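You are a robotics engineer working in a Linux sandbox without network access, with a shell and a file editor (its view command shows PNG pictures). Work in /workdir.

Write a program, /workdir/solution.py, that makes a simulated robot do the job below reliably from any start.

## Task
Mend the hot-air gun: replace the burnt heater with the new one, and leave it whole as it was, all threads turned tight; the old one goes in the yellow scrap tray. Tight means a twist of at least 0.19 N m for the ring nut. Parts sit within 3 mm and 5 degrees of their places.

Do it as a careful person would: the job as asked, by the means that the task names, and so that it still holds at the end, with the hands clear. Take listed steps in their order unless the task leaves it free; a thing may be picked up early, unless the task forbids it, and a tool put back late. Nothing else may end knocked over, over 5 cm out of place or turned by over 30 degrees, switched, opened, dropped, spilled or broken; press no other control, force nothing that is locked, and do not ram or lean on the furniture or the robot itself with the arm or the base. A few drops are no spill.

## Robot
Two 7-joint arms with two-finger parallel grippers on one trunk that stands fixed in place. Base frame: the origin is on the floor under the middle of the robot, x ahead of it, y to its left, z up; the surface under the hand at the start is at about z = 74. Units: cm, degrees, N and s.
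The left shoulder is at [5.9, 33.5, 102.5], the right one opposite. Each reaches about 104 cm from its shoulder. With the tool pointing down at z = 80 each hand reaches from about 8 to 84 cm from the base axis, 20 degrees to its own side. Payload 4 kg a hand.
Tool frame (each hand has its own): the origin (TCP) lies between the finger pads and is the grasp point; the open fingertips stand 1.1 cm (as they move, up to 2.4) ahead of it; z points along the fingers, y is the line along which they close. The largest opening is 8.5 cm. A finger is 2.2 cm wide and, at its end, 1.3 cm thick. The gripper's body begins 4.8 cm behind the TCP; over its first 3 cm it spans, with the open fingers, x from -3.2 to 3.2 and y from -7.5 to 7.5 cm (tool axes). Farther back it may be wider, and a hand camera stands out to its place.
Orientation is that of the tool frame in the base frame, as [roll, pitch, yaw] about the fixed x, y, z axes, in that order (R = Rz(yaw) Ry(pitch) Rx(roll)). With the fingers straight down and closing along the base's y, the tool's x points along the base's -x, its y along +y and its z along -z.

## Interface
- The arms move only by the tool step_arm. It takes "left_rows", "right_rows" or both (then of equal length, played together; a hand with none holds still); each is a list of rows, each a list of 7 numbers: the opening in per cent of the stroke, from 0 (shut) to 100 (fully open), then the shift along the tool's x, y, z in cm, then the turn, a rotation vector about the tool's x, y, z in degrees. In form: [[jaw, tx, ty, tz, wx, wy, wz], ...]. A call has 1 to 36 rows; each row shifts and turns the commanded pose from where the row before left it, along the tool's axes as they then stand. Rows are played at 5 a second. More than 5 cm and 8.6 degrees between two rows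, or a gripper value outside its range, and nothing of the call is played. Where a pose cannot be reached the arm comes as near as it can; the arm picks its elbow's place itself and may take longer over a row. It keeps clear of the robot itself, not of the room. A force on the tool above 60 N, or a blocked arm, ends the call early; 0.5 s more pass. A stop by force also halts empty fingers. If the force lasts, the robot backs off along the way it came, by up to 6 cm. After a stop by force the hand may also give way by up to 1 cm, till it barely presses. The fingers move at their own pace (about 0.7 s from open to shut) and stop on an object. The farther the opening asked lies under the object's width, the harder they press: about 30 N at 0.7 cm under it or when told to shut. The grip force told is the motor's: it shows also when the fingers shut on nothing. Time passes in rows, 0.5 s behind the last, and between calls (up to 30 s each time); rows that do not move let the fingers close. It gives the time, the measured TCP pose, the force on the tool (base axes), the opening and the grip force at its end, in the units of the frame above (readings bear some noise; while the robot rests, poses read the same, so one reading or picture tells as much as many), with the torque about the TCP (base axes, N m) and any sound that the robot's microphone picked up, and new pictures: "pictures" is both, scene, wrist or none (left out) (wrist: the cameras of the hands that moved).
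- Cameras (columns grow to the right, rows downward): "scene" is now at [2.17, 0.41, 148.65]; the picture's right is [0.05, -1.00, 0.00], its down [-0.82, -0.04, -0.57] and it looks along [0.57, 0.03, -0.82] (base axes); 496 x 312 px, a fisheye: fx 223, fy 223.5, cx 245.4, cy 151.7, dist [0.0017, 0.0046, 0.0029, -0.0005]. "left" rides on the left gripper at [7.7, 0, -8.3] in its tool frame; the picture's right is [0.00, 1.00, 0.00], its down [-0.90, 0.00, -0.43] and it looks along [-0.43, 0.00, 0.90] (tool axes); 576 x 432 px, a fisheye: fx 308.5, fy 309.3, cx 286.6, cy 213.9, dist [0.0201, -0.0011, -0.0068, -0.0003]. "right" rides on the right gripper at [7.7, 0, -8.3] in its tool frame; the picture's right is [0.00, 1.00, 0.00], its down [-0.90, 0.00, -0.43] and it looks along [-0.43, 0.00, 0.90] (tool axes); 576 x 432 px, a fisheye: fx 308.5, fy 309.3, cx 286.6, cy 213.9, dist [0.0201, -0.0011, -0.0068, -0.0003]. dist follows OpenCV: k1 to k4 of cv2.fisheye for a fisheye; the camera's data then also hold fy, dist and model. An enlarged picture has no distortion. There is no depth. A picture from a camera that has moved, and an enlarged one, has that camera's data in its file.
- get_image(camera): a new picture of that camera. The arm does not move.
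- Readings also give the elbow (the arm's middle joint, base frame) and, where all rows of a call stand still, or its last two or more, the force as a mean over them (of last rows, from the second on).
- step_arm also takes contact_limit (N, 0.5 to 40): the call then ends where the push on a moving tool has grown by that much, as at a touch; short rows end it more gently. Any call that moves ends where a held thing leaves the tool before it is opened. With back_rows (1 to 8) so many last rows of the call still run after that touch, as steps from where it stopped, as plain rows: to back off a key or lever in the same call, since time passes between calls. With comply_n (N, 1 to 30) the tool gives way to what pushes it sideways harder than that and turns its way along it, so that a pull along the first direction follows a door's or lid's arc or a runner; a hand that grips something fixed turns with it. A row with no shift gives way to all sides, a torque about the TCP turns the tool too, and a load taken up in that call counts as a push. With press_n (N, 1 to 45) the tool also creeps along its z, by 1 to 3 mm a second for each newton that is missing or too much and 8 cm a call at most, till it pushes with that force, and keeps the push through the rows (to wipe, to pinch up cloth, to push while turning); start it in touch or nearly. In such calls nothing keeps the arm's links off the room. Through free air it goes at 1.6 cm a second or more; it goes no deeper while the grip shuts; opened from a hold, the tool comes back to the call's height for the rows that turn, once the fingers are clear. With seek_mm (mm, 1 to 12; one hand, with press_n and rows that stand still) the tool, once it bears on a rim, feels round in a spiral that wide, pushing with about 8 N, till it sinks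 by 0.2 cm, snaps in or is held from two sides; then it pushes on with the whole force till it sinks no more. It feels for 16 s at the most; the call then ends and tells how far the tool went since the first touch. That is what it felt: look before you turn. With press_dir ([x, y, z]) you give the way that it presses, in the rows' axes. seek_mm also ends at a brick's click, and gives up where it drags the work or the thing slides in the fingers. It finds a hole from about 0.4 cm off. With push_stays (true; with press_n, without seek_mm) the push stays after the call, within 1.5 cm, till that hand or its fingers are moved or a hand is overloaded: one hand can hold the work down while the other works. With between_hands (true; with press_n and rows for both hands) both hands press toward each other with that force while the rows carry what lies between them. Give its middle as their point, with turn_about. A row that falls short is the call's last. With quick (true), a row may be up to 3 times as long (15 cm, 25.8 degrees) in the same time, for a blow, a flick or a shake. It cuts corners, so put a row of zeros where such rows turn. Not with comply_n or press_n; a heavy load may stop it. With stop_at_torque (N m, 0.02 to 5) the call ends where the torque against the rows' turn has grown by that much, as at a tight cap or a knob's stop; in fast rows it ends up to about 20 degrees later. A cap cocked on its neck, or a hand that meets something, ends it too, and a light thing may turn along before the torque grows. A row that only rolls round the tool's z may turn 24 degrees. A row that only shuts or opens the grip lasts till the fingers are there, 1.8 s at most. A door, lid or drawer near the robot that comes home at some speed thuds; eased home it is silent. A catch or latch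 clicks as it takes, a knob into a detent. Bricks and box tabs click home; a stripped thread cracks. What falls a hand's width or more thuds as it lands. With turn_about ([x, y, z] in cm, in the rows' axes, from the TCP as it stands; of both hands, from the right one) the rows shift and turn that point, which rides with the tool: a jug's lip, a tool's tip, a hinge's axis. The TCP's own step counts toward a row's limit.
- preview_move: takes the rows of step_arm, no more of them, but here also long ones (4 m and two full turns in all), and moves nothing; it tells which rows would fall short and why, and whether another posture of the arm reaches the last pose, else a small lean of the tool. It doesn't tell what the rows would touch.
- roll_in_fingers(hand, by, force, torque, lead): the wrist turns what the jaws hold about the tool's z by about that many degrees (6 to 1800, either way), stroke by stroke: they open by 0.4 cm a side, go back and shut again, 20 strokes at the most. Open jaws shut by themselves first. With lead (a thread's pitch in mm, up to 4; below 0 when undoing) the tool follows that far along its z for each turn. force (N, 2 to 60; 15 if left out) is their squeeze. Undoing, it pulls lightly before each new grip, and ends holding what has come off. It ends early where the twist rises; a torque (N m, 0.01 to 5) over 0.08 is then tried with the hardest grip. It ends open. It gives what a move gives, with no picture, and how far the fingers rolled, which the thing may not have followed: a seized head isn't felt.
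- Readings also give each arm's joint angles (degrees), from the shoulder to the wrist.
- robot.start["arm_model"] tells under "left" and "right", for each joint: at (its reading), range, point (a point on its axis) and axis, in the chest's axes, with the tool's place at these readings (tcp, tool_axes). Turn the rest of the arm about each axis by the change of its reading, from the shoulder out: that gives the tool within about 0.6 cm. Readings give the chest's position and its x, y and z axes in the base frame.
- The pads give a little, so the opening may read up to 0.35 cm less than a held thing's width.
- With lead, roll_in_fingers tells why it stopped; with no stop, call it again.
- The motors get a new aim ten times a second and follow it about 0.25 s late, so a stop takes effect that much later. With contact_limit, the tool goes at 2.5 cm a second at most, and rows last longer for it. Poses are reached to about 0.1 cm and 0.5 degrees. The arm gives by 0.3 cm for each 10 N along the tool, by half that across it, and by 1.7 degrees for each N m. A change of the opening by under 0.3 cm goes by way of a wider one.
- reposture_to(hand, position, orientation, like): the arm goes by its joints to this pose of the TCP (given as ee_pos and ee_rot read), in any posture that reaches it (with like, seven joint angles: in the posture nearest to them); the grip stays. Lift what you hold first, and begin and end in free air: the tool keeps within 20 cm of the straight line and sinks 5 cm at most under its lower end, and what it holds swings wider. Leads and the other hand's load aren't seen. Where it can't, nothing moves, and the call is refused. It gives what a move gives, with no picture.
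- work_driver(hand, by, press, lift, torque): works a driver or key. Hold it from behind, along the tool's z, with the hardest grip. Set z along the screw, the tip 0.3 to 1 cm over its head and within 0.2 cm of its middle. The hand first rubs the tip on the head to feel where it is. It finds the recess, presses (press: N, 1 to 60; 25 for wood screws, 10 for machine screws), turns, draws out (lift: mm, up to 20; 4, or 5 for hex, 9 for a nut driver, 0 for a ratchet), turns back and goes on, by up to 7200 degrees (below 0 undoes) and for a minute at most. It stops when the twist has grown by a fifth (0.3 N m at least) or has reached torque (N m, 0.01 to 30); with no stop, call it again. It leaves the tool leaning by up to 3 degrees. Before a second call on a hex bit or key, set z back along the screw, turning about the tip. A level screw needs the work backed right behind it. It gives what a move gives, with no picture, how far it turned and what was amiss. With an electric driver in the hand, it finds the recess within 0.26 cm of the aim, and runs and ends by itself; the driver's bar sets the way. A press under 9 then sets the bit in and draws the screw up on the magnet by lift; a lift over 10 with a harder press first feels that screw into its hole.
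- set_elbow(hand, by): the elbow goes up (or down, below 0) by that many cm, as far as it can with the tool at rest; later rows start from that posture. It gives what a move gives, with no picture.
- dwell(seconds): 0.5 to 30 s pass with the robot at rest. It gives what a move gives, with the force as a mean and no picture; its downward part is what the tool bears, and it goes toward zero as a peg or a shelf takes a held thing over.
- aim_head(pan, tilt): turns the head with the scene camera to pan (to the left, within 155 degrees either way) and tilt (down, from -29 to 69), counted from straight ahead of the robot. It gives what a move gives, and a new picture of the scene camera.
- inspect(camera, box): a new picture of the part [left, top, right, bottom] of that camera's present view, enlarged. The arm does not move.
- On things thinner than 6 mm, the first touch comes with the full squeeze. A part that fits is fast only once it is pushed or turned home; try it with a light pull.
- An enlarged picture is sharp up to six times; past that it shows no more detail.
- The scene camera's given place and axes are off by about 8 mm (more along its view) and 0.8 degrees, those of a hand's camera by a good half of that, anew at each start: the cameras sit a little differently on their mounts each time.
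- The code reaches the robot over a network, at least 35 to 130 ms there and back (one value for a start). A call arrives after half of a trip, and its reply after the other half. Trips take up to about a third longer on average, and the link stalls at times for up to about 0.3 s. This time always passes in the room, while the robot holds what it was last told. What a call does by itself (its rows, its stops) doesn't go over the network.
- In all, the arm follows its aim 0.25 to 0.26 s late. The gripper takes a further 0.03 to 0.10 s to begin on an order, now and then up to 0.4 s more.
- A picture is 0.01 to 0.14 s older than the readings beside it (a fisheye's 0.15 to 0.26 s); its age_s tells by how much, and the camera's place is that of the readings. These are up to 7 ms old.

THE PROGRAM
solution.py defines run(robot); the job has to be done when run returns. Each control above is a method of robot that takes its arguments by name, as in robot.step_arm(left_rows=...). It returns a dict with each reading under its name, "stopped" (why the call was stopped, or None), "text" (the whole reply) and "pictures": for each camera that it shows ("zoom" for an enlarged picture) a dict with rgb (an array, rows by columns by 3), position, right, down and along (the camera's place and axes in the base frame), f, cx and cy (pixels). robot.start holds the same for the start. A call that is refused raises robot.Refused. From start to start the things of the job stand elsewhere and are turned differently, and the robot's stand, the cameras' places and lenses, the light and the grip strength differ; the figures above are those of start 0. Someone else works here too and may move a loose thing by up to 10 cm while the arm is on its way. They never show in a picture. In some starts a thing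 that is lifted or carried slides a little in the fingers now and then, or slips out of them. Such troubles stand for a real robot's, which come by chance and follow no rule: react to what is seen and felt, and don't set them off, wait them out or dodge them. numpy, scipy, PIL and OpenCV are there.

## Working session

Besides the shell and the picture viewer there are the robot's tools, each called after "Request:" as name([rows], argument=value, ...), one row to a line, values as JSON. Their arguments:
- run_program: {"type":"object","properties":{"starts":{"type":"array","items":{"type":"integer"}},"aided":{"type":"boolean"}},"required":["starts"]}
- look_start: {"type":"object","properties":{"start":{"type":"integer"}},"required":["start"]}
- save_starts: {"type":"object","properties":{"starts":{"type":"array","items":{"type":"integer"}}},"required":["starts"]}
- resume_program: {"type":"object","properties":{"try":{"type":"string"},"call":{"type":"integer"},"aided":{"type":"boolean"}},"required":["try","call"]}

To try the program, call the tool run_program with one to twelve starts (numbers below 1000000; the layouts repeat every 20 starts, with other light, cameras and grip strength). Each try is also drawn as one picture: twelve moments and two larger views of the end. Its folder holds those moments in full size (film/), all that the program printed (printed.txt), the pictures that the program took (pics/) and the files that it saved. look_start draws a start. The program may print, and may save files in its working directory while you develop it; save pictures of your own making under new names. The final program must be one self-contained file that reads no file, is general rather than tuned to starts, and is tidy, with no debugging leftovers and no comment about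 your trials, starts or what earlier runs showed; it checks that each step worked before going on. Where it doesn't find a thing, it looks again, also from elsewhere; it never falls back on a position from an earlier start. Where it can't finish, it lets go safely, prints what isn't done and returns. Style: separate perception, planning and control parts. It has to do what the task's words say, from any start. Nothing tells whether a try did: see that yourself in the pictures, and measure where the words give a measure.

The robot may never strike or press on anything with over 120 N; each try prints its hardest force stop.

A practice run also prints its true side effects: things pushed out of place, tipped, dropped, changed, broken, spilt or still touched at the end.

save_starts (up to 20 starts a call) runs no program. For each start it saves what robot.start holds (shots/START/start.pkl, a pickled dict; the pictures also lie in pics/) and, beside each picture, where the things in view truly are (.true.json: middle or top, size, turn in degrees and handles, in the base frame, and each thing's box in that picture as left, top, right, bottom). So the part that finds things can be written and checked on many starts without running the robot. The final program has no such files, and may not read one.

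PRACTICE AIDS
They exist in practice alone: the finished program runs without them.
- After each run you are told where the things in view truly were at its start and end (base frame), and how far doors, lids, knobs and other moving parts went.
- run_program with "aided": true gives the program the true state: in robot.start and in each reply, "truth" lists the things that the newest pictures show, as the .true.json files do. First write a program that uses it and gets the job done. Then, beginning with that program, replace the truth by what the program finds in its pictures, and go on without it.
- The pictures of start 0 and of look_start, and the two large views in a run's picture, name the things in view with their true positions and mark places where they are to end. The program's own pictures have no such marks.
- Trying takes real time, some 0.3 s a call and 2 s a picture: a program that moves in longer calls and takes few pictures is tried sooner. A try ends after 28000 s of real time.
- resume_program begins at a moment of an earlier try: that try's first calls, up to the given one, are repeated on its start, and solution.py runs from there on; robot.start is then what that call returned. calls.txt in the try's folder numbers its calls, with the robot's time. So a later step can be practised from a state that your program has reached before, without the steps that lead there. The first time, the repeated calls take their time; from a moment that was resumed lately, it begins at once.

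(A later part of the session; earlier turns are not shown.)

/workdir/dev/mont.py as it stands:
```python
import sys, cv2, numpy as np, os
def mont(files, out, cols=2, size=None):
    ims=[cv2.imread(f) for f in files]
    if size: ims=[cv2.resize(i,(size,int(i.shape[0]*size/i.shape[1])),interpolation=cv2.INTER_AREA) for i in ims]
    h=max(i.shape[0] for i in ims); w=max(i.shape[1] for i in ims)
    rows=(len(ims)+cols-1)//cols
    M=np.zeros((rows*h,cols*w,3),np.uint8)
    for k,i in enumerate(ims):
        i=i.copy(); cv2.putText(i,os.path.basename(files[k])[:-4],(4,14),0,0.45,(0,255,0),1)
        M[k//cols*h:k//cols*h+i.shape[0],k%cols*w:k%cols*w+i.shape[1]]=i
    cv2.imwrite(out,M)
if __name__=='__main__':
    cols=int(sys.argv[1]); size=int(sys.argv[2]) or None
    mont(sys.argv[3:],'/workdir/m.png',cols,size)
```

Request:
run_program(starts=[0,2,4,5,7,8,9,12,14,15,18,19], aided=true)

```text
start 0: the program ran to its end; ended at 20 s after 18 calls; force stops 0; side effects: none; picture: runs/013_start0/film.png
truly, at the start (base frame, cm): new heater middle [45.3, 9.5, 79.2], turned -90.0 degrees; steel barrel middle [53.3, -2.5, 92.4], turned -90.0 degrees; air nozzle middle [53.3, -2.5, 97.0], turned -90.0 degrees; ring nut middle [53.3, -2.5, 89.0], turned -90.0 degrees; scrap yellow top [40.4, -0.2, 75.3], turned -38.0 degrees; hot-air gun handle middle [53.3, -2.5, 82.0], turned -90.0 degrees; yellow scrap tray middle [40.4, -0.2, 76.1], turned -38.0 degrees
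truly, at the end (base frame, cm): new heater middle [45.3, 9.5, 79.2], turned -90.0 degrees; steel barrel middle [53.3, -2.5, 92.4], turned -90.0 degrees; heat shield ring middle [53.3, -2.5, 89.3], turned -90.0 degrees; air nozzle middle [53.3, -2.5, 97.0], turned -90.0 degrees; ring nut middle [53.3, -2.5, 89.0], turned -90.0 degrees; scrap yellow top [40.4, -0.2, 75.3], turned -38.0 degrees; hot-air gun handle middle [53.3, -2.5, 82.0], turned -90.0 degrees; hot-air gun board middle [52.3, -2.5, 76.5], turned -90.0 degrees; yellow scrap tray middle [40.4, -0.2, 76.1], turned -38.0 degrees; hot-air gun leaflet middle [82.0, 16.3, 87.3], turned -83.0 degrees
[1.6] park right p=[32.39, -28.19, 123.13] rot=[179.7, 0.2, -180.0] F=[-0.4, -0.1, -0.3] T=[0.0, -0.03, 0.03] open=8.52 grip=0.1 q=[26, -5, 14, 76, 1, 107, 168] stop=None
[3.26, -35.03, 144.32]
[5.5] view left p=[49.45, 0.52, 107.99] rot=[-179.9, -0.1, -164.9] F=[-0.5, -0.1, 0.1] T=[-0.01, -0.01, 0.01] open=8.52 grip=0.1 q=[23, 35, -30, 54, 17, 93, 117] stop=None
[28.75, 23.75, 136.82]
[8.7] view left p=[51.26, 4.39, 107.93] rot=[180.0, 0.0, -90.1] F=[-0.6, -0.1, -0.5] T=[-0.01, 0.02, 0.01] open=8.52 grip=0.1 q=[25, 32, -14, 56, 7, 91, 52] stop=None
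[26.49, 24.17, 137.84]
[12.3] view left p=[52.18, 2.44, 107.9] rot=[-179.9, 0.0, -0.1] F=[0.3, 0.0, -0.6] T=[0.01, -0.01, 0.0] open=8.52 grip=0.0 q=[35, 34, 4, 51, -2, 93, -31] stop=None
[25.69, 19.71, 137.14]
[17.4] view left p=[50.48, 11.6, 100.05] rot=[-179.7, -44.8, -90.3] F=[0.1, 0.3, 0.6] T=[-0.03, 0.01, 0.03] open=8.52 grip=0.0 q=[-25, 31, -37, 97, -32, 54, 102] stop=None
[25.45, 42.88, 138.43]
[19.5] view left p=[53.3, 7.49, 95.1] rot=[179.4, -70.2, -89.2] F=[0.6, 0.3, 0.1] T=[0.0, 0.0, 0.0] open=8.52 grip=0.1 q=[-33, 57, -48, 99, -45, 46, 127] stop=None
[35.03, 52.96, 125.53]
real 44.06241178512573

start 2: the program ran to its end; ended at 20 s after 18 calls; force stops 0; side effects: none; picture: runs/013_start2/film.png
truly, at the start (base frame, cm): new heater middle [45.3, 4.5, 79.2], turned -90.0 degrees; steel barrel middle [53.3, -7.5, 92.4], turned -90.0 degrees; air nozzle middle [53.3, -7.5, 97.0], turned -90.0 degrees; ring nut middle [53.3, -7.5, 89.0], turned -90.0 degrees; scrap yellow top [42.3, -5.9, 75.3], turned -176.0 degrees; hot-air gun handle middle [53.3, -7.5, 82.0], turned -90.0 degrees; yellow scrap tray middle [42.3, -5.9, 76.1], turned -176.0 degrees; hot-air gun board middle [52.3, -7.5, 76.5], turned -90.0 degrees
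truly, at the end (base frame, cm): new heater middle [45.3, 4.5, 79.2], turned -90.0 degrees; steel barrel middle [53.3, -7.5, 92.4], turned -90.0 degrees; heat shield ring middle [53.3, -7.5, 89.3], turned -90.0 degrees; air nozzle middle [53.3, -7.5, 97.0], turned -90.0 degrees; ring nut middle [53.3, -7.5, 89.0], turned -90.0 degrees; scrap yellow top [42.3, -5.9, 75.3], turned -176.0 degrees; hot-air gun handle middle [53.3, -7.5, 82.0], turned -90.0 degrees; hot-air gun board middle [52.3, -7.5, 76.5], turned -90.0 degrees; yellow scrap tray middle [42.3, -5.9, 76.1], turned -176.0 degrees; hot-air gun leaflet middle [82.5, 8.5, 87.3], turned -86.0 degrees
[1.8] park right p=[32.01, -28.0, 123.01] rot=[179.9, 0.1, 180.0] F=[-0.2, 1.1, 0.0] T=[-0.01, 0.01, 0.04] open=8.53 grip=0.0 q=[22, -5, 10, 77, 0, 107, 168] stop=None
[2.63, -34.81, 144.56]
[5.8] view left p=[49.63, -4.65, 107.86] rot=[180.0, 0.0, -165.2] F=[-0.3, 0.0, 0.7] T=[0.04, 0.0, 0.01] open=8.53 grip=0.2 q=[28, 42, -35, 43, 23, 98, 113] stop=None
[30.9, 20.56, 134.01]
[9.1] view left p=[51.18, -0.42, 108.07] rot=[180.0, 0.0, -89.9] F=[-0.4, -0.5, 0.1] T=[0.0, 0.02, 0.03] open=8.53 grip=0.1 q=[28, 37, -20, 48, 12, 95, 46] stop=None
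[28.93, 21.65, 135.9]
[12.8] view left p=[52.15, -2.42, 108.09] rot=[-180.0, 0.2, 0.0] F=[0.4, 0.2, 0.3] T=[-0.02, -0.06, 0.0] open=8.53 grip=0.0 q=[36, 40, -2, 41, 1, 98, -38] stop=None
[28.2, 17.12, 134.68]
[18.1] view left p=[50.13, 6.41, 100.21] rot=[-179.8, -45.0, -90.1] F=[-0.4, 0.4, 0.7] T=[0.0, 0.0, -0.03] open=8.53 grip=0.1 q=[-24, 34, -47, 97, -25, 47, 91] stop=None
[27.23, 43.56, 137.32]
[20.2] view left p=[53.29, 2.45, 95.0] rot=[179.6, -69.7, -89.5] F=[0.8, -0.2, 1.1] T=[0.03, -0.03, 0.0] open=8.53 grip=0.1 q=[-32, 64, -60, 99, -33, 33, 115] stop=None
[37.4, 54.06, 121.63]
real 50.67273259162903

start 4: the program ran to its end; ended at 22 s after 18 calls; force stops 0; side effects: none; picture: runs/013_start4/film.png
truly, at the start (base frame, cm): new heater middle [55.3, 9.5, 79.2], turned -90.0 degrees; steel barrel middle [63.3, -2.5, 92.4], turned -90.0 degrees; air nozzle middle [63.3, -2.5, 97.0], turned -90.0 degrees; ring nut middle [63.3, -2.5, 89.0], turned -90.0 degrees; scrap yellow top [54.7, -15.3, 75.3], turned -90.0 degrees
truly, at the end (base frame, cm): new heater middle [55.3, 9.5, 79.2], turned -90.0 degrees; steel barrel middle [63.3, -2.5, 92.4], turned -90.0 degrees; heat shield ring middle [63.3, -2.5, 89.3], turned -90.0 degrees; air nozzle middle [63.3, -2.5, 97.0], turned -90.0 degrees; ring nut middle [63.3, -2.5, 89.0], turned -90.0 degrees; scrap yellow top [54.7, -15.3, 75.3], turned -90.0 degrees; hot-air gun handle middle [63.3, -2.5, 82.0], turned -90.0 degrees; hot-air gun board middle [62.3, -2.5, 76.5], turned -90.0 degrees; yellow scrap tray middle [54.7, -15.3, 76.1], turned -90.0 degrees; hot-air gun leaflet middle [91.3, 19.1, 87.3], turned -89.0 degrees
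[1.6] park right p=[32.07, -28.2, 123.0] rot=[179.9, 0.0, 180.0] F=[0.3, 0.4, -0.1] T=[-0.03, 0.03, -0.02] open=8.51 grip=0.1 q=[19, -5, 7, 77, 0, 107, 168] stop=None
[2.72, -34.75, 144.39]
[6.0] view left p=[59.35, 0.47, 107.92] rot=[-179.9, -0.1, -164.9] F=[-0.3, -0.2, 0.6] T=[-0.01, 0.0, 0.0] open=8.48 grip=0.0 q=[31, 50, 0, 21, 0, 108, 133] stop=None
[33.95, 16.51, 129.26]
[9.2] view left p=[61.31, 4.59, 107.92] rot=[179.9, -0.1, -90.1] F=[0.2, -0.3, -0.3] T=[-0.02, 0.0, 0.03] open=8.48 grip=0.1 q=[28, 49, 8, 23, -7, 107, 64] stop=None
[34.56, 18.1, 129.86]
[14.8] view left p=[62.45, 2.5, 107.87] rot=[179.6, -0.3, 0.0] F=[0.7, -0.4, -0.5] T=[0.01, -0.01, -0.01] open=8.48 grip=0.1 q=[28, 60, -7, 1, 6, 118, -28] stop=None
[38.22, 16.43, 123.41]
[19.9] view left p=[60.43, 11.45, 100.0] rot=[-179.8, -45.1, -90.2] F=[-0.4, -0.1, -0.5] T=[-0.03, -0.02, 0.0] open=8.48 grip=0.0 q=[-23, 46, -45, 76, -15, 59, 88] stop=None
[33.35, 45.75, 132.08]
[21.9] view left p=[63.43, 7.61, 94.87] rot=[-179.6, -70.1, -90.1] F=[-0.5, -0.1, -0.4] T=[-0.06, 0.03, 0.01] open=8.48 grip=0.1 q=[-29, 68, -56, 76, -24, 51, 106] stop=None
[39.48, 53.1, 117.94]
real 53.968494176864624

start 5: the program ran to its end; ended at 19 s after 18 calls; force stops 0; side effects: none; picture: runs/013_start5/film.png
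truly, at the start (base frame, cm): new heater middle [45.3, 4.5, 79.2], turned -90.0 degrees; steel barrel middle [53.3, -7.5, 92.4], turned -90.0 degrees; air nozzle middle [53.3, -7.5, 97.0], turned -90.0 degrees; ring nut middle [53.3, -7.5, 89.0], turned -90.0 degrees; scrap yellow top [62.2, -6.7, 75.3], turned 81.0 degrees
truly, at the end (base frame, cm): new heater middle [45.3, 4.5, 79.2], turned -90.0 degrees; steel barrel middle [53.3, -7.5, 92.4], turned -90.0 degrees; heat shield ring middle [53.3, -7.5, 89.3], turned -90.0 degrees; air nozzle middle [53.3, -7.5, 97.0], turned -90.0 degrees; ring nut middle [53.3, -7.5, 89.0], turned -90.0 degrees; scrap yellow top [62.2, -6.7, 75.3], turned 81.0 degrees; hot-air gun handle middle [53.3, -7.5, 82.0], turned -90.0 degrees; hot-air gun board middle [52.3, -7.5, 76.5], turned -90.0 degrees; yellow scrap tray middle [62.2, -6.7, 76.1], turned 81.0 degrees; hot-air gun leaflet middle [84.2, 16.3, 87.3], turned -100.0 degrees
[1.4] park right p=[31.92, -28.07, 123.03] rot=[179.9, 0.1, 180.0] F=[-0.8, 0.6, -0.3] T=[-0.01, 0.02, -0.03] open=8.53 grip=0.0 q=[40, -6, 25, 77, 2, 107, 165] stop=None
[2.84, -36.47, 144.28]
[5.1] view left p=[49.32, -4.59, 107.96] rot=[-179.9, 0.0, -165.2] F=[-0.1, -0.7, -0.7] T=[-0.02, 0.01, -0.01] open=8.53 grip=0.1 q=[39, 38, -3, 45, 2, 96, 123] stop=None
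[26.37, 17.2, 135.57]
[8.3] view left p=[51.34, -0.46, 108.03] rot=[-180.0, 0.0, -89.8] F=[-0.1, 0.0, 0.1] T=[0.01, 0.0, 0.0] open=8.53 grip=0.0 q=[41, 36, 11, 49, -7, 95, 57] stop=None
[25.3, 17.17, 136.33]
[11.8] view left p=[52.3, -2.44, 107.96] rot=[179.9, 0.0, 0.0] F=[-0.3, 0.9, -0.1] T=[0.01, -0.02, 0.01] open=8.53 grip=0.1 q=[47, 41, 29, 42, -18, 99, -28] stop=None
[25.58, 12.78, 134.13]
[16.8] view left p=[50.26, 6.56, 100.04] rot=[-179.7, -45.0, -90.1] F=[-0.9, 0.5, 0.1] T=[0.05, -0.01, 0.0] open=8.53 grip=0.1 q=[-3, 27, -13, 98, -47, 57, 109] stop=None
[25.21, 34.57, 139.84]
[18.8] view left p=[53.28, 2.61, 95.04] rot=[179.5, -69.9, -89.7] F=[0.5, 0.0, 0.0] T=[-0.02, 0.03, 0.0] open=8.53 grip=0.0 q=[-14, 49, -24, 100, -68, 57, 139] stop=None
[36.65, 41.49, 130.33]
real 51.005035400390625

start 7: the program ran to its end; ended at 20 s after 18 calls; force stops 0; side effects: none; picture: runs/013_start7/film.png
truly, at the start (base frame, cm): new heater middle [40.3, 14.5, 79.2], turned -90.0 degrees; steel barrel middle [48.3, 2.5, 92.4], turned -90.0 degrees; air nozzle middle [48.3, 2.5, 97.0], turned -90.0 degrees; ring nut middle [48.3, 2.5, 89.0], turned -90.0 degrees; scrap yellow top [56.9, 2.9, 75.3], turned 104.0 degrees; hot-air gun handle middle [48.3, 2.5, 82.0], turned -90.0 degrees
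truly, at the end (base frame, cm): new heater middle [40.3, 14.5, 79.2], turned -90.0 degrees; steel barrel middle [48.3, 2.5, 92.4], turned -90.0 degrees; heat shield ring middle [48.3, 2.5, 89.3], turned -90.0 degrees; air nozzle middle [48.3, 2.5, 97.0], turned -90.0 degrees; ring nut middle [48.3, 2.5, 89.0], turned -90.0 degrees; scrap yellow top [56.9, 2.9, 75.3], turned 104.0 degrees; hot-air gun handle middle [48.3, 2.5, 82.0], turned -90.0 degrees; hot-air gun board middle [47.3, 2.5, 76.5], turned -90.0 degrees; yellow scrap tray middle [56.9, 2.9, 76.1], turned 104.0 degrees; hot-air gun leaflet middle [80.6, 24.5, 87.3], turned -88.0 degrees
[1.8] park right p=[32.13, -28.21, 123.32] rot=[179.8, 0.2, -180.0] F=[-0.4, -0.6, 0.4] T=[0.03, -0.01, 0.01] open=8.56 grip=0.2 q=[-14, -4, -21, 75, -1, 108, 172] stop=None
[2.54, -32.74, 144.84]
[5.5] view left p=[44.32, 5.46, 107.73] rot=[-179.9, -0.2, -165.0] F=[-0.1, -0.5, -0.3] T=[-0.01, 0.01, 0.02] open=8.51 grip=0.1 q=[23, 23, -19, 72, 7, 85, 123] stop=None
[21.61, 27.17, 140.88]
[8.9] view left p=[46.34, 9.58, 108.12] rot=[179.8, 0.3, -89.9] F=[0.1, -0.1, -0.5] T=[-0.04, -0.05, -0.02] open=8.51 grip=0.1 q=[27, 21, -4, 73, 1, 85, 58] stop=None
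[20.08, 26.39, 141.78]
[12.6] view left p=[47.24, 7.59, 108.01] rot=[179.9, 0.0, -0.2] F=[0.1, 0.0, -0.5] T=[-0.03, -0.03, 0.0] open=8.51 grip=0.0 q=[39, 24, 13, 70, -5, 86, -26] stop=None
[19.72, 22.36, 140.74]
[17.8] view left p=[45.33, 16.66, 100.03] rot=[179.7, -45.0, -89.7] F=[0.0, -0.3, -0.1] T=[0.02, 0.02, 0.02] open=8.51 grip=0.0 q=[-22, 22, -19, 107, -42, 63, 118] stop=None
[20.5, 39.56, 141.37]
[19.8] view left p=[48.33, 12.52, 94.87] rot=[-179.7, -69.8, -90.1] F=[-0.1, -0.5, 0.0] T=[0.01, -0.04, -0.05] open=8.51 grip=0.1 q=[-29, 46, -26, 109, -60, 61, 144] stop=None
[32.0, 48.38, 131.61]
real 44.109938859939575

start 8: the program ran to its end; ended at 20 s after 18 calls; force stops 0; side effects: none; picture: runs/013_start8/film.png
truly, at the start (base frame, cm): new heater middle [45.3, 4.5, 79.2], turned -90.0 degrees; steel barrel middle [53.3, -7.5, 92.4], turned -90.0 degrees; air nozzle middle [53.3, -7.5, 97.0], turned -90.0 degrees; ring nut middle [53.3, -7.5, 89.0], turned -90.0 degrees; scrap yellow top [42.5, -5.4, 75.3], turned 80.0 degrees; hot-air gun handle middle [53.3, -7.5, 82.0], turned -90.0 degrees; yellow scrap tray middle [42.5, -5.4, 76.1], turned 80.0 degrees; hot-air gun board middle [52.3, -7.5, 76.5], turned -90.0 degrees
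truly, at the end (base frame, cm): new heater middle [45.3, 4.5, 79.2], turned -90.0 degrees; steel barrel middle [53.3, -7.5, 92.4], turned -90.0 degrees; heat shield ring middle [53.3, -7.5, 89.3], turned -90.0 degrees; air nozzle middle [53.3, -7.5, 97.0], turned -90.0 degrees; ring nut middle [53.3, -7.5, 89.0], turned -90.0 degrees; scrap yellow top [42.5, -5.4, 75.3], turned 80.0 degrees; hot-air gun handle middle [53.3, -7.5, 82.0], turned -90.0 degrees; hot-air gun board middle [52.3, -7.5, 76.5], turned -90.0 degrees; yellow scrap tray middle [42.5, -5.4, 76.1], turned 80.0 degrees; hot-air gun leaflet middle [77.6, 6.5, 87.3], turned -90.0 degrees
[1.8] park right p=[31.89, -27.87, 123.08] rot=[179.9, 0.2, -180.0] F=[0.2, 0.2, -0.3] T=[-0.04, -0.01, 0.0] open=8.51 grip=0.0 q=[-35, -5, -39, 76, -3, 107, 175] stop=None
[2.04, -31.1, 144.35]
[5.9] view left p=[49.2, -4.47, 108.1] rot=[180.0, 0.2, -165.0] F=[0.6, 0.4, 0.0] T=[-0.03, 0.03, -0.01] open=8.52 grip=0.1 q=[37, 38, -9, 45, 6, 96, 120] stop=None
[27.25, 17.86, 135.49]
[9.2] view left p=[51.34, -0.54, 107.9] rot=[179.7, -0.3, -90.3] F=[-0.8, 0.4, 0.3] T=[-0.01, 0.01, -0.02] open=8.52 grip=0.0 q=[38, 36, 6, 48, -4, 95, 56] stop=None
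[26.41, 17.67, 136.27]
[12.8] view left p=[52.37, -2.52, 107.94] rot=[-179.9, 0.2, 0.0] F=[-0.5, -0.3, -0.7] T=[0.01, 0.05, 0.02] open=8.52 grip=0.0 q=[45, 40, 22, 41, -14, 99, -30] stop=None
[25.95, 13.53, 134.04]
[17.9] view left p=[50.26, 6.61, 99.89] rot=[179.8, -44.9, -89.8] F=[0.5, -0.8, -0.6] T=[-0.04, -0.02, 0.01] open=8.52 grip=0.1 q=[-9, 28, -21, 98, -43, 55, 106] stop=None
[25.55, 36.9, 139.39]
[20.0] view left p=[53.26, 2.54, 94.93] rot=[179.7, -69.9, -89.7] F=[0.4, -0.5, 0.0] T=[0.02, -0.01, 0.0] open=8.52 grip=0.1 q=[-19, 51, -34, 100, -63, 51, 137] stop=None
[36.51, 44.6, 128.69]
real 51.330527544021606

start 9: the program ran to its end; ended at 20 s after 18 calls; force stops 0; side effects: none; picture: runs/013_start9/film.png
truly, at the start (base frame, cm): new heater middle [45.3, 9.5, 79.2], turned -90.0 degrees; steel barrel middle [53.3, -2.5, 92.4], turned -90.0 degrees; air nozzle middle [53.3, -2.5, 97.0], turned -90.0 degrees; ring nut middle [53.3, -2.5, 89.0], turned -90.0 degrees; scrap yellow top [62.8, 0.5, 75.3], turned -84.0 degrees; hot-air gun handle middle [53.3, -2.5, 82.0], turned -90.0 degrees
truly, at the end (base frame, cm): new heater middle [45.3, 9.5, 79.2], turned -90.0 degrees; steel barrel middle [53.3, -2.5, 92.4], turned -90.0 degrees; heat shield ring middle [53.3, -2.5, 89.3], turned -90.0 degrees; air nozzle middle [53.3, -2.5, 97.0], turned -90.0 degrees; ring nut middle [53.3, -2.5, 89.0], turned -90.0 degrees; scrap yellow top [62.8, 0.5, 75.3], turned -84.0 degrees; hot-air gun handle middle [53.3, -2.5, 82.0], turned -90.0 degrees; hot-air gun board middle [52.3, -2.5, 76.5], turned -90.0 degrees; yellow scrap tray middle [62.8, 0.5, 76.1], turned -84.0 degrees; hot-air gun leaflet middle [83.6, 21.7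, 87.3], turned -96.0 degrees
[1.6] park right p=[31.98, -28.05, 123.04] rot=[179.8, 0.1, -180.0] F=[-0.1, -0.1, -0.2] T=[-0.03, 0.0, 0.02] open=8.53 grip=0.0 q=[3, -4, -6, 76, 0, 107, 170] stop=None
[2.54, -33.52, 144.5]
[5.9] view left p=[49.34, 0.43, 107.98] rot=[179.8, 0.0, -164.9] F=[0.2, -1.0, -0.8] T=[0.03, -0.01, -0.01] open=8.52 grip=0.1 q=[36, 33, 0, 55, 0, 92, 127] stop=None
[24.66, 19.77, 137.94]
[9.2] view left p=[51.37, 4.58, 107.94] rot=[179.8, -0.2, -90.1] F=[0.3, -1.2, 0.9] T=[-0.01, -0.01, 0.0] open=8.52 grip=0.1 q=[39, 31, 15, 57, -8, 91, 63] stop=None
[23.7, 19.23, 138.3]
[13.0] view left p=[52.26, 2.5, 108.02] rot=[179.8, -0.1, 0.1] F=[-0.8, 0.7, -1.2] T=[-0.01, 0.0, -0.01] open=8.52 grip=0.1 q=[48, 36, 35, 52, -20, 95, -20] stop=None
[23.24, 14.49, 136.34]
[18.1] view left p=[50.21, 11.47, 99.99] rot=[180.0, -44.9, -89.9] F=[-0.5, -0.2, -0.4] T=[0.02, 0.01, 0.0] open=8.52 grip=0.2 q=[-3, 26, -4, 99, -48, 64, 115] stop=None
[24.67, 34.91, 140.3]
[20.2] view left p=[53.29, 7.63, 95.0] rot=[179.9, -70.1, -89.8] F=[-0.1, -0.5, -0.3] T=[-0.02, -0.03, 0.0] open=8.52 grip=0.0 q=[-14, 47, -14, 100, -68, 67, 142] stop=None
[35.75, 40.71, 130.89]
real 45.576998710632324

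start 12: the program ran to its end; ended at 20 s after 18 calls; force stops 0; side effects: none; picture: runs/013_start12/film.png
truly, at the start (base frame, cm): new heater middle [40.3, 14.5, 79.2], turned -90.0 degrees; steel barrel middle [48.3, 2.5, 92.4], turned -90.0 degrees; air nozzle middle [48.3, 2.5, 97.0], turned -90.0 degrees; ring nut middle [48.3, 2.5, 89.0], turned -90.0 degrees; scrap yellow top [56.4, -0.1, 75.3], turned -83.0 degrees; hot-air gun handle middle [48.3, 2.5, 82.0], turned -90.0 degrees
truly, at the end (base frame, cm): new heater middle [40.3, 14.5, 79.2], turned -90.0 degrees; steel barrel middle [48.3, 2.5, 92.4], turned -90.0 degrees; air nozzle middle [48.3, 2.5, 97.0], turned -90.0 degrees; ring nut middle [48.3, 2.5, 89.0], turned -90.0 degrees; scrap yellow top [56.4, -0.1, 75.3], turned -83.0 degrees; hot-air gun handle middle [48.3, 2.5, 82.0], turned -90.0 degrees; hot-air gun board middle [47.3, 2.5, 76.5], turned -90.0 degrees; yellow scrap tray middle [56.4, -0.1, 76.1], turned -83.0 degrees; hot-air gun leaflet middle [74.6, 27.5, 87.3], turned -90.0 degrees
[1.8] park right p=[31.94, -27.93, 123.18] rot=[179.8, 0.1, 180.0] F=[0.0, 0.3, -0.4] T=[0.0, -0.01, 0.04] open=8.53 grip=0.1 q=[16, -5, 4, 76, 0, 108, 168] stop=None
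[2.72, -34.2, 144.46]
[5.7] view left p=[44.36, 5.37, 108.0] rot=[-180.0, 0.2, -164.9] F=[0.4, -0.6, -1.0] T=[0.01, 0.03, 0.0] open=8.54 grip=0.0 q=[34, 22, -1, 72, 0, 85, 128] stop=None
[19.49, 24.62, 141.64]
[9.1] view left p=[46.32, 9.46, 107.95] rot=[179.7, 0.1, -90.1] F=[-0.2, -0.1, 0.2] T=[0.02, -0.05, -0.03] open=8.54 grip=0.0 q=[39, 21, 14, 73, -5, 85, 64] stop=None
[18.53, 23.47, 141.58]
[12.8] view left p=[47.29, 7.49, 107.96] rot=[-179.9, 0.1, 0.0] F=[-0.1, -0.3, 0.2] T=[0.03, 0.01, 0.0] open=8.54 grip=0.1 q=[50, 25, 32, 70, -13, 87, -20] stop=None
[18.15, 19.08, 140.32]
[18.1] view left p=[45.26, 16.61, 99.98] rot=[-179.7, -45.1, -90.2] F=[0.6, 0.1, -0.5] T=[0.03, -0.03, -0.01] open=8.54 grip=0.0 q=[-9, 21, -2, 108, -48, 67, 124] stop=None
[21.07, 35.86, 141.71]
[20.2] view left p=[48.25, 12.54, 94.97] rot=[179.5, -70.2, -89.3] F=[0.8, 0.0, 0.1] T=[0.03, -0.03, 0.0] open=8.54 grip=0.1 q=[-18, 43, -9, 109, -67, 71, 150] stop=None
[33.29, 42.81, 133.24]
real 50.83428931236267

start 14: the program ran to its end; ended at 21 s after 18 calls; force stops 0; side effects: none; picture: runs/013_start14/film.png
truly, at the start (base frame, cm): new heater middle [45.3, 4.5, 79.2], turned -90.0 degrees; steel barrel middle [53.3, -7.5, 92.4], turned -90.0 degrees; air nozzle middle [53.3, -7.5, 97.0], turned -90.0 degrees; ring nut middle [53.3, -7.5, 89.0], turned -90.0 degrees; scrap yellow top [62.7, -8.3, 75.3], turned 100.0 degrees; hot-air gun handle middle [53.3, -7.5, 82.0], turned -90.0 degrees; hot-air gun board middle [52.3, -7.5, 76.5], turned -90.0 degrees; yellow scrap tray middle [62.7, -8.3, 76.1], turned 100.0 degrees
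truly, at the end (base frame, cm): new heater middle [45.3, 4.5, 79.2], turned -90.0 degrees; steel barrel middle [53.3, -7.5, 92.4], turned -90.0 degrees; heat shield ring middle [53.3, -7.5, 89.3], turned -90.0 degrees; air nozzle middle [53.3, -7.5, 97.0], turned -90.0 degrees; ring nut middle [53.3, -7.5, 89.0], turned -90.0 degrees; scrap yellow top [62.7, -8.3, 75.3], turned 100.0 degrees; hot-air gun handle middle [53.3, -7.5, 82.0], turned -90.0 degrees; hot-air gun board middle [52.3, -7.5, 76.5], turned -90.0 degrees; yellow scrap tray middle [62.7, -8.3, 76.1], turned 100.0 degrees; hot-air gun leaflet middle [86.2, 3.8, 87.3], turned -96.0 degrees
[2.0] park right p=[31.91, -27.94, 123.1] rot=[179.9, 0.2, 180.0] F=[-0.1, 0.6, 0.4] T=[0.03, 0.03, 0.0] open=8.51 grip=0.1 q=[-36, -5, -39, 76, -3, 107, 175] stop=None
[1.85, -31.05, 144.21]
[5.8] view left p=[49.24, -4.45, 107.87] rot=[179.9, -0.2, -165.1] F=[-0.7, 0.3, -0.4] T=[0.01, 0.01, -0.01] open=8.53 grip=0.0 q=[29, 41, -30, 45, 19, 97, 114] stop=None
[30.23, 20.05, 134.56]
[9.3] view left p=[51.32, -0.64, 108.1] rot=[-179.8, 0.0, -89.8] F=[0.2, 0.7, 0.3] T=[0.01, -0.03, -0.01] open=8.53 grip=0.1 q=[30, 37, -15, 48, 9, 95, 48] stop=None
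[28.23, 20.55, 135.75]
[13.1] view left p=[52.28, -2.5, 108.03] rot=[-180.0, 0.0, 0.0] F=[0.0, -0.8, -0.7] T=[0.01, 0.05, 0.01] open=8.53 grip=0.1 q=[38, 40, 2, 41, -1, 97, -36] stop=None
[27.83, 16.71, 134.51]
[18.4] view left p=[50.16, 6.49, 99.97] rot=[-179.8, -45.0, -90.0] F=[-0.5, 1.0, 0.0] T=[0.02, 0.01, 0.02] open=8.53 grip=0.0 q=[-23, 34, -44, 98, -27, 47, 93] stop=None
[26.93, 42.59, 137.49]
[20.6] view left p=[53.29, 2.55, 95.09] rot=[-179.8, -70.1, -90.2] F=[0.2, 0.2, 0.0] T=[0.0, 0.0, 0.01] open=8.53 grip=0.0 q=[-31, 63, -58, 99, -37, 35, 118] stop=None
[37.18, 53.21, 122.03]
real 45.94973039627075

start 15: the program ran to its end; ended at 20 s after 18 calls; force stops 0; side effects: none; picture: runs/013_start15/film.png
truly, at the start (base frame, cm): new heater middle [40.3, 14.5, 79.2], turned -90.0 degrees; steel barrel middle [48.3, 2.5, 92.4], turned -90.0 degrees; air nozzle middle [48.3, 2.5, 97.0], turned -90.0 degrees; ring nut middle [48.3, 2.5, 89.0], turned -90.0 degrees; scrap yellow top [39.7, -10.3, 75.3], turned -90.0 degrees; hot-air gun handle middle [48.3, 2.5, 82.0], turned -90.0 degrees; yellow scrap tray middle [39.7, -10.3, 76.1], turned -90.0 degrees
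truly, at the end (base frame, cm): new heater middle [40.3, 14.5, 79.2], turned -90.0 degrees; steel barrel middle [48.3, 2.5, 92.4], turned -90.0 degrees; air nozzle middle [48.3, 2.5, 97.0], turned -90.0 degrees; ring nut middle [48.3, 2.5, 89.0], turned -90.0 degrees; scrap yellow top [39.7, -10.3, 75.3], turned -90.0 degrees; hot-air gun handle middle [48.3, 2.5, 82.0], turned -90.0 degrees; hot-air gun board middle [47.3, 2.5, 76.5], turned -90.0 degrees; yellow scrap tray middle [39.7, -10.3, 76.1], turned -90.0 degrees; hot-air gun leaflet middle [78.1, 28.8, 87.3], turned -97.0 degrees
[2.2] park right p=[31.93, -28.01, 123.05] rot=[179.9, 0.0, -180.0] F=[0.6, 0.8, -0.3] T=[-0.01, 0.03, 0.05] open=8.51 grip=0.1 q=[19, -5, 7, 77, 0, 107, 168] stop=None
[2.6, -34.67, 144.76]
[5.8] view left p=[44.26, 5.52, 107.89] rot=[-179.7, 0.1, -164.8] F=[0.3, -0.2, -0.7] T=[0.0, -0.02, -0.02] open=8.52 grip=0.1 q=[33, 21, -3, 73, 1, 84, 128] stop=None
[19.11, 24.74, 141.5]
[9.1] view left p=[46.33, 9.42, 108.07] rot=[180.0, 0.0, -90.2] F=[0.0, 0.0, 0.2] T=[0.01, 0.0, -0.02] open=8.52 grip=0.0 q=[38, 21, 12, 73, -4, 85, 64] stop=None
[18.48, 23.7, 141.43]
[12.8] view left p=[47.33, 7.56, 108.16] rot=[-180.0, 0.3, -0.2] F=[0.3, 0.4, -0.4] T=[0.05, 0.02, -0.01] open=8.52 grip=0.0 q=[49, 25, 30, 69, -12, 88, -21] stop=None
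[18.28, 19.29, 140.41]
[18.1] view left p=[45.27, 16.54, 100.1] rot=[-179.9, -44.9, -90.0] F=[0.1, -0.1, 0.7] T=[0.01, 0.01, -0.01] open=8.52 grip=0.0 q=[-9, 21, -2, 107, -48, 67, 123] stop=None
[20.68, 35.98, 141.83]
[20.3] view left p=[48.22, 12.53, 94.89] rot=[179.8, -70.0, -89.4] F=[0.4, -0.6, -0.2] T=[-0.02, -0.02, -0.03] open=8.52 grip=0.1 q=[-18, 43, -9, 109, -67, 71, 150] stop=None
[33.31, 42.38, 133.16]
real 51.387699127197266

start 18: the program ran to its end; ended at 19 s after 18 calls; force stops 0; side effects: none; picture: runs/013_start18/film.png
truly, at the start (base frame, cm): new heater middle [40.3, 9.5, 79.2], turned -90.0 degrees; steel barrel middle [48.3, -2.5, 92.4], turned -90.0 degrees; air nozzle middle [48.3, -2.5, 97.0], turned -90.0 degrees; ring nut middle [48.3, -2.5, 89.0], turned -90.0 degrees; scrap yellow top [49.7, 9.1, 75.3], turned -178.0 degrees; hot-air gun handle middle [48.3, -2.5, 82.0], turned -90.0 degrees; hot-air gun board middle [47.3, -2.5, 76.5], turned -90.0 degrees
truly, at the end (base frame, cm): new heater middle [40.3, 9.5, 79.2], turned -90.0 degrees; steel barrel middle [48.3, -2.5, 92.4], turned -90.0 degrees; heat shield ring middle [48.3, -2.5, 89.3], turned -90.0 degrees; air nozzle middle [48.3, -2.5, 97.0], turned -90.0 degrees; ring nut middle [48.3, -2.5, 89.0], turned -90.0 degrees; scrap yellow top [49.7, 9.1, 75.3], turned -178.0 degrees; hot-air gun handle middle [48.3, -2.5, 82.0], turned -90.0 degrees; yellow scrap tray middle [49.7, 9.1, 76.1], turned -178.0 degrees; hot-air gun board middle [47.3, -2.5, 76.5], turned -90.0 degrees; hot-air gun leaflet middle [75.7, 18.1, 87.3], turned -97.0 degrees
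[1.8] park right p=[32.04, -28.09, 122.89] rot=[179.9, 0.2, 180.0] F=[0.4, -0.7, 0.2] T=[0.02, 0.04, 0.01] open=8.53 grip=0.0 q=[-20, -4, -26, 76, -2, 107, 173] stop=None
[2.0, -32.12, 144.61]
[5.7] view left p=[44.29, 0.42, 108.24] rot=[180.0, -0.1, -164.9] F=[0.6, 0.8, -0.2] T=[-0.02, 0.02, -0.03] open=8.5 grip=0.0 q=[37, 26, -4, 64, 1, 88, 123] stop=None
[21.17, 21.88, 139.95]
[8.8] view left p=[46.32, 4.56, 107.94] rot=[180.0, 0.0, -90.2] F=[-0.1, 0.3, -0.7] T=[0.01, 0.01, -0.03] open=8.5 grip=0.2 q=[42, 25, 11, 68, -5, 87, 59] stop=None
[19.71, 21.41, 140.78]
[12.2] view left p=[47.37, 2.44, 107.91] rot=[179.8, 0.0, -0.2] F=[-0.2, -0.2, -0.5] T=[0.0, -0.02, 0.0] open=8.5 grip=0.0 q=[52, 29, 30, 63, -14, 90, -25] stop=None
[19.17, 16.56, 139.0]
[17.4] view left p=[45.42, 11.35, 99.9] rot=[179.8, -44.9, -89.7] F=[0.5, 0.3, -0.2] T=[0.0, 0.01, 0.01] open=8.5 grip=0.0 q=[-5, 21, -6, 108, -50, 61, 118] stop=None
[21.09, 35.04, 141.67]
[19.2] view left p=[48.31, 7.72, 94.93] rot=[180.0, -70.1, -89.8] F=[0.0, -0.1, -0.4] T=[0.02, -0.02, -0.03] open=8.5 grip=0.0 q=[-15, 43, -14, 110, -71, 65, 149] stop=None
[34.05, 41.16, 132.89]
real 54.248435974121094

start 19: the program ran to its end; ended at 19 s after 18 calls; force stops 0; side effects: none; picture: runs/013_start19/film.png
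truly, at the start (base frame, cm): new heater middle [50.3, 14.5, 79.2], turned -90.0 degrees; steel barrel middle [58.3, 2.5, 92.4], turned -90.0 degrees; air nozzle middle [58.3, 2.5, 97.0], turned -90.0 degrees; ring nut middle [58.3, 2.5, 89.0], turned -90.0 degrees; scrap yellow top [61.9, 12.4, 75.3], turned -8.0 degrees; hot-air gun handle middle [58.3, 2.5, 82.0], turned -90.0 degrees
truly, at the end (base frame, cm): new heater middle [50.3, 14.5, 79.2], turned -90.0 degrees; steel barrel middle [58.3, 2.5, 92.4], turned -90.0 degrees; heat shield ring middle [58.3, 2.5, 89.3], turned -90.0 degrees; air nozzle middle [58.3, 2.5, 97.0], turned -90.0 degrees; ring nut middle [58.3, 2.5, 89.0], turned -90.0 degrees; scrap yellow top [61.9, 12.4, 75.3], turned -8.0 degrees; hot-air gun handle middle [58.3, 2.5, 82.0], turned -90.0 degrees; yellow scrap tray middle [61.9, 12.4, 76.1], turned -8.0 degrees; hot-air gun board middle [57.3, 2.5, 76.5], turned -90.0 degrees; hot-air gun leaflet middle [89.8, 22.3, 87.3], turned -94.0 degrees
[1.8] park right p=[31.89, -28.04, 122.98] rot=[179.8, 0.2, 180.0] F=[-0.3, -0.4, 0.7] T=[0.04, 0.01, 0.02] open=8.51 grip=0.1 q=[-19, -5, -25, 76, -2, 107, 173] stop=None
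[2.29, -31.99, 144.14]
[5.9] view left p=[54.26, 5.51, 107.9] rot=[-180.0, 0.1, -165.1] F=[0.0, 1.4, 0.6] T=[-0.02, 0.02, -0.01] open=8.52 grip=0.0 q=[32, 34, 5, 51, -3, 93, 137] stop=None
[26.65, 20.61, 137.18]
[9.0] view left p=[56.32, 9.49, 107.98] rot=[179.8, 0.1, -90.0] F=[-0.3, -0.1, 0.5] T=[-0.02, -0.01, 0.0] open=8.52 grip=0.0 q=[34, 35, 21, 51, -12, 94, 72] stop=None
[26.59, 19.67, 136.6]
[12.5] view left p=[57.36, 7.47, 107.96] rot=[179.8, 0.0, 0.0] F=[-0.5, 0.5, -0.7] T=[-0.01, -0.01, 0.03] open=8.52 grip=0.0 q=[40, 40, 38, 46, -24, 98, -13] stop=None
[27.35, 15.44, 134.34]
[17.4] view left p=[55.28, 16.54, 99.95] rot=[180.0, -45.2, -89.8] F=[-0.3, 0.3, -0.2] T=[-0.01, 0.02, -0.01] open=8.52 grip=0.0 q=[0, 32, 8, 88, -51, 75, 119] stop=None
[28.56, 33.71, 137.84]
[19.2] view left p=[58.36, 12.55, 94.97] rot=[179.6, -70.1, -89.4] F=[-0.5, 0.5, -0.9] T=[0.0, -0.01, 0.01] open=8.52 grip=0.0 q=[-9, 50, 0, 88, -69, 80, 139] stop=None
[37.85, 39.01, 129.21]
real 53.22424817085266
```

```bash
cd /workdir; ls runs/013_start0/pics/*.png | tr '\n' ' '; python3 dev/mont.py 4 480 $(ls runs/013_start0/pics/*.png | tail -n +4)
```

```text
runs/013_start0/pics/000_left.png runs/013_start0/pics/000_right.png runs/013_start0/pics/000_scene.png runs/013_start0/pics/002_scene.png runs/013_start0/pics/003_zoom.png runs/013_start0/pics/004_left.png runs/013_start0/pics/005_zoom.png runs/013_start0/pics/006_zoom.png runs/013_start0/pics/009_zoom.png runs/013_start0/pics/010_zoom.png runs/013_start0/pics/011_left.png runs/013_start0/pics/012_zoom.png runs/013_start0/pics/013_zoom.png runs/013_start0/pics/017_zoom.png runs/013_start0/pics/018_zoom.png runs/013_start0/pics/020_zoom.png 
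```

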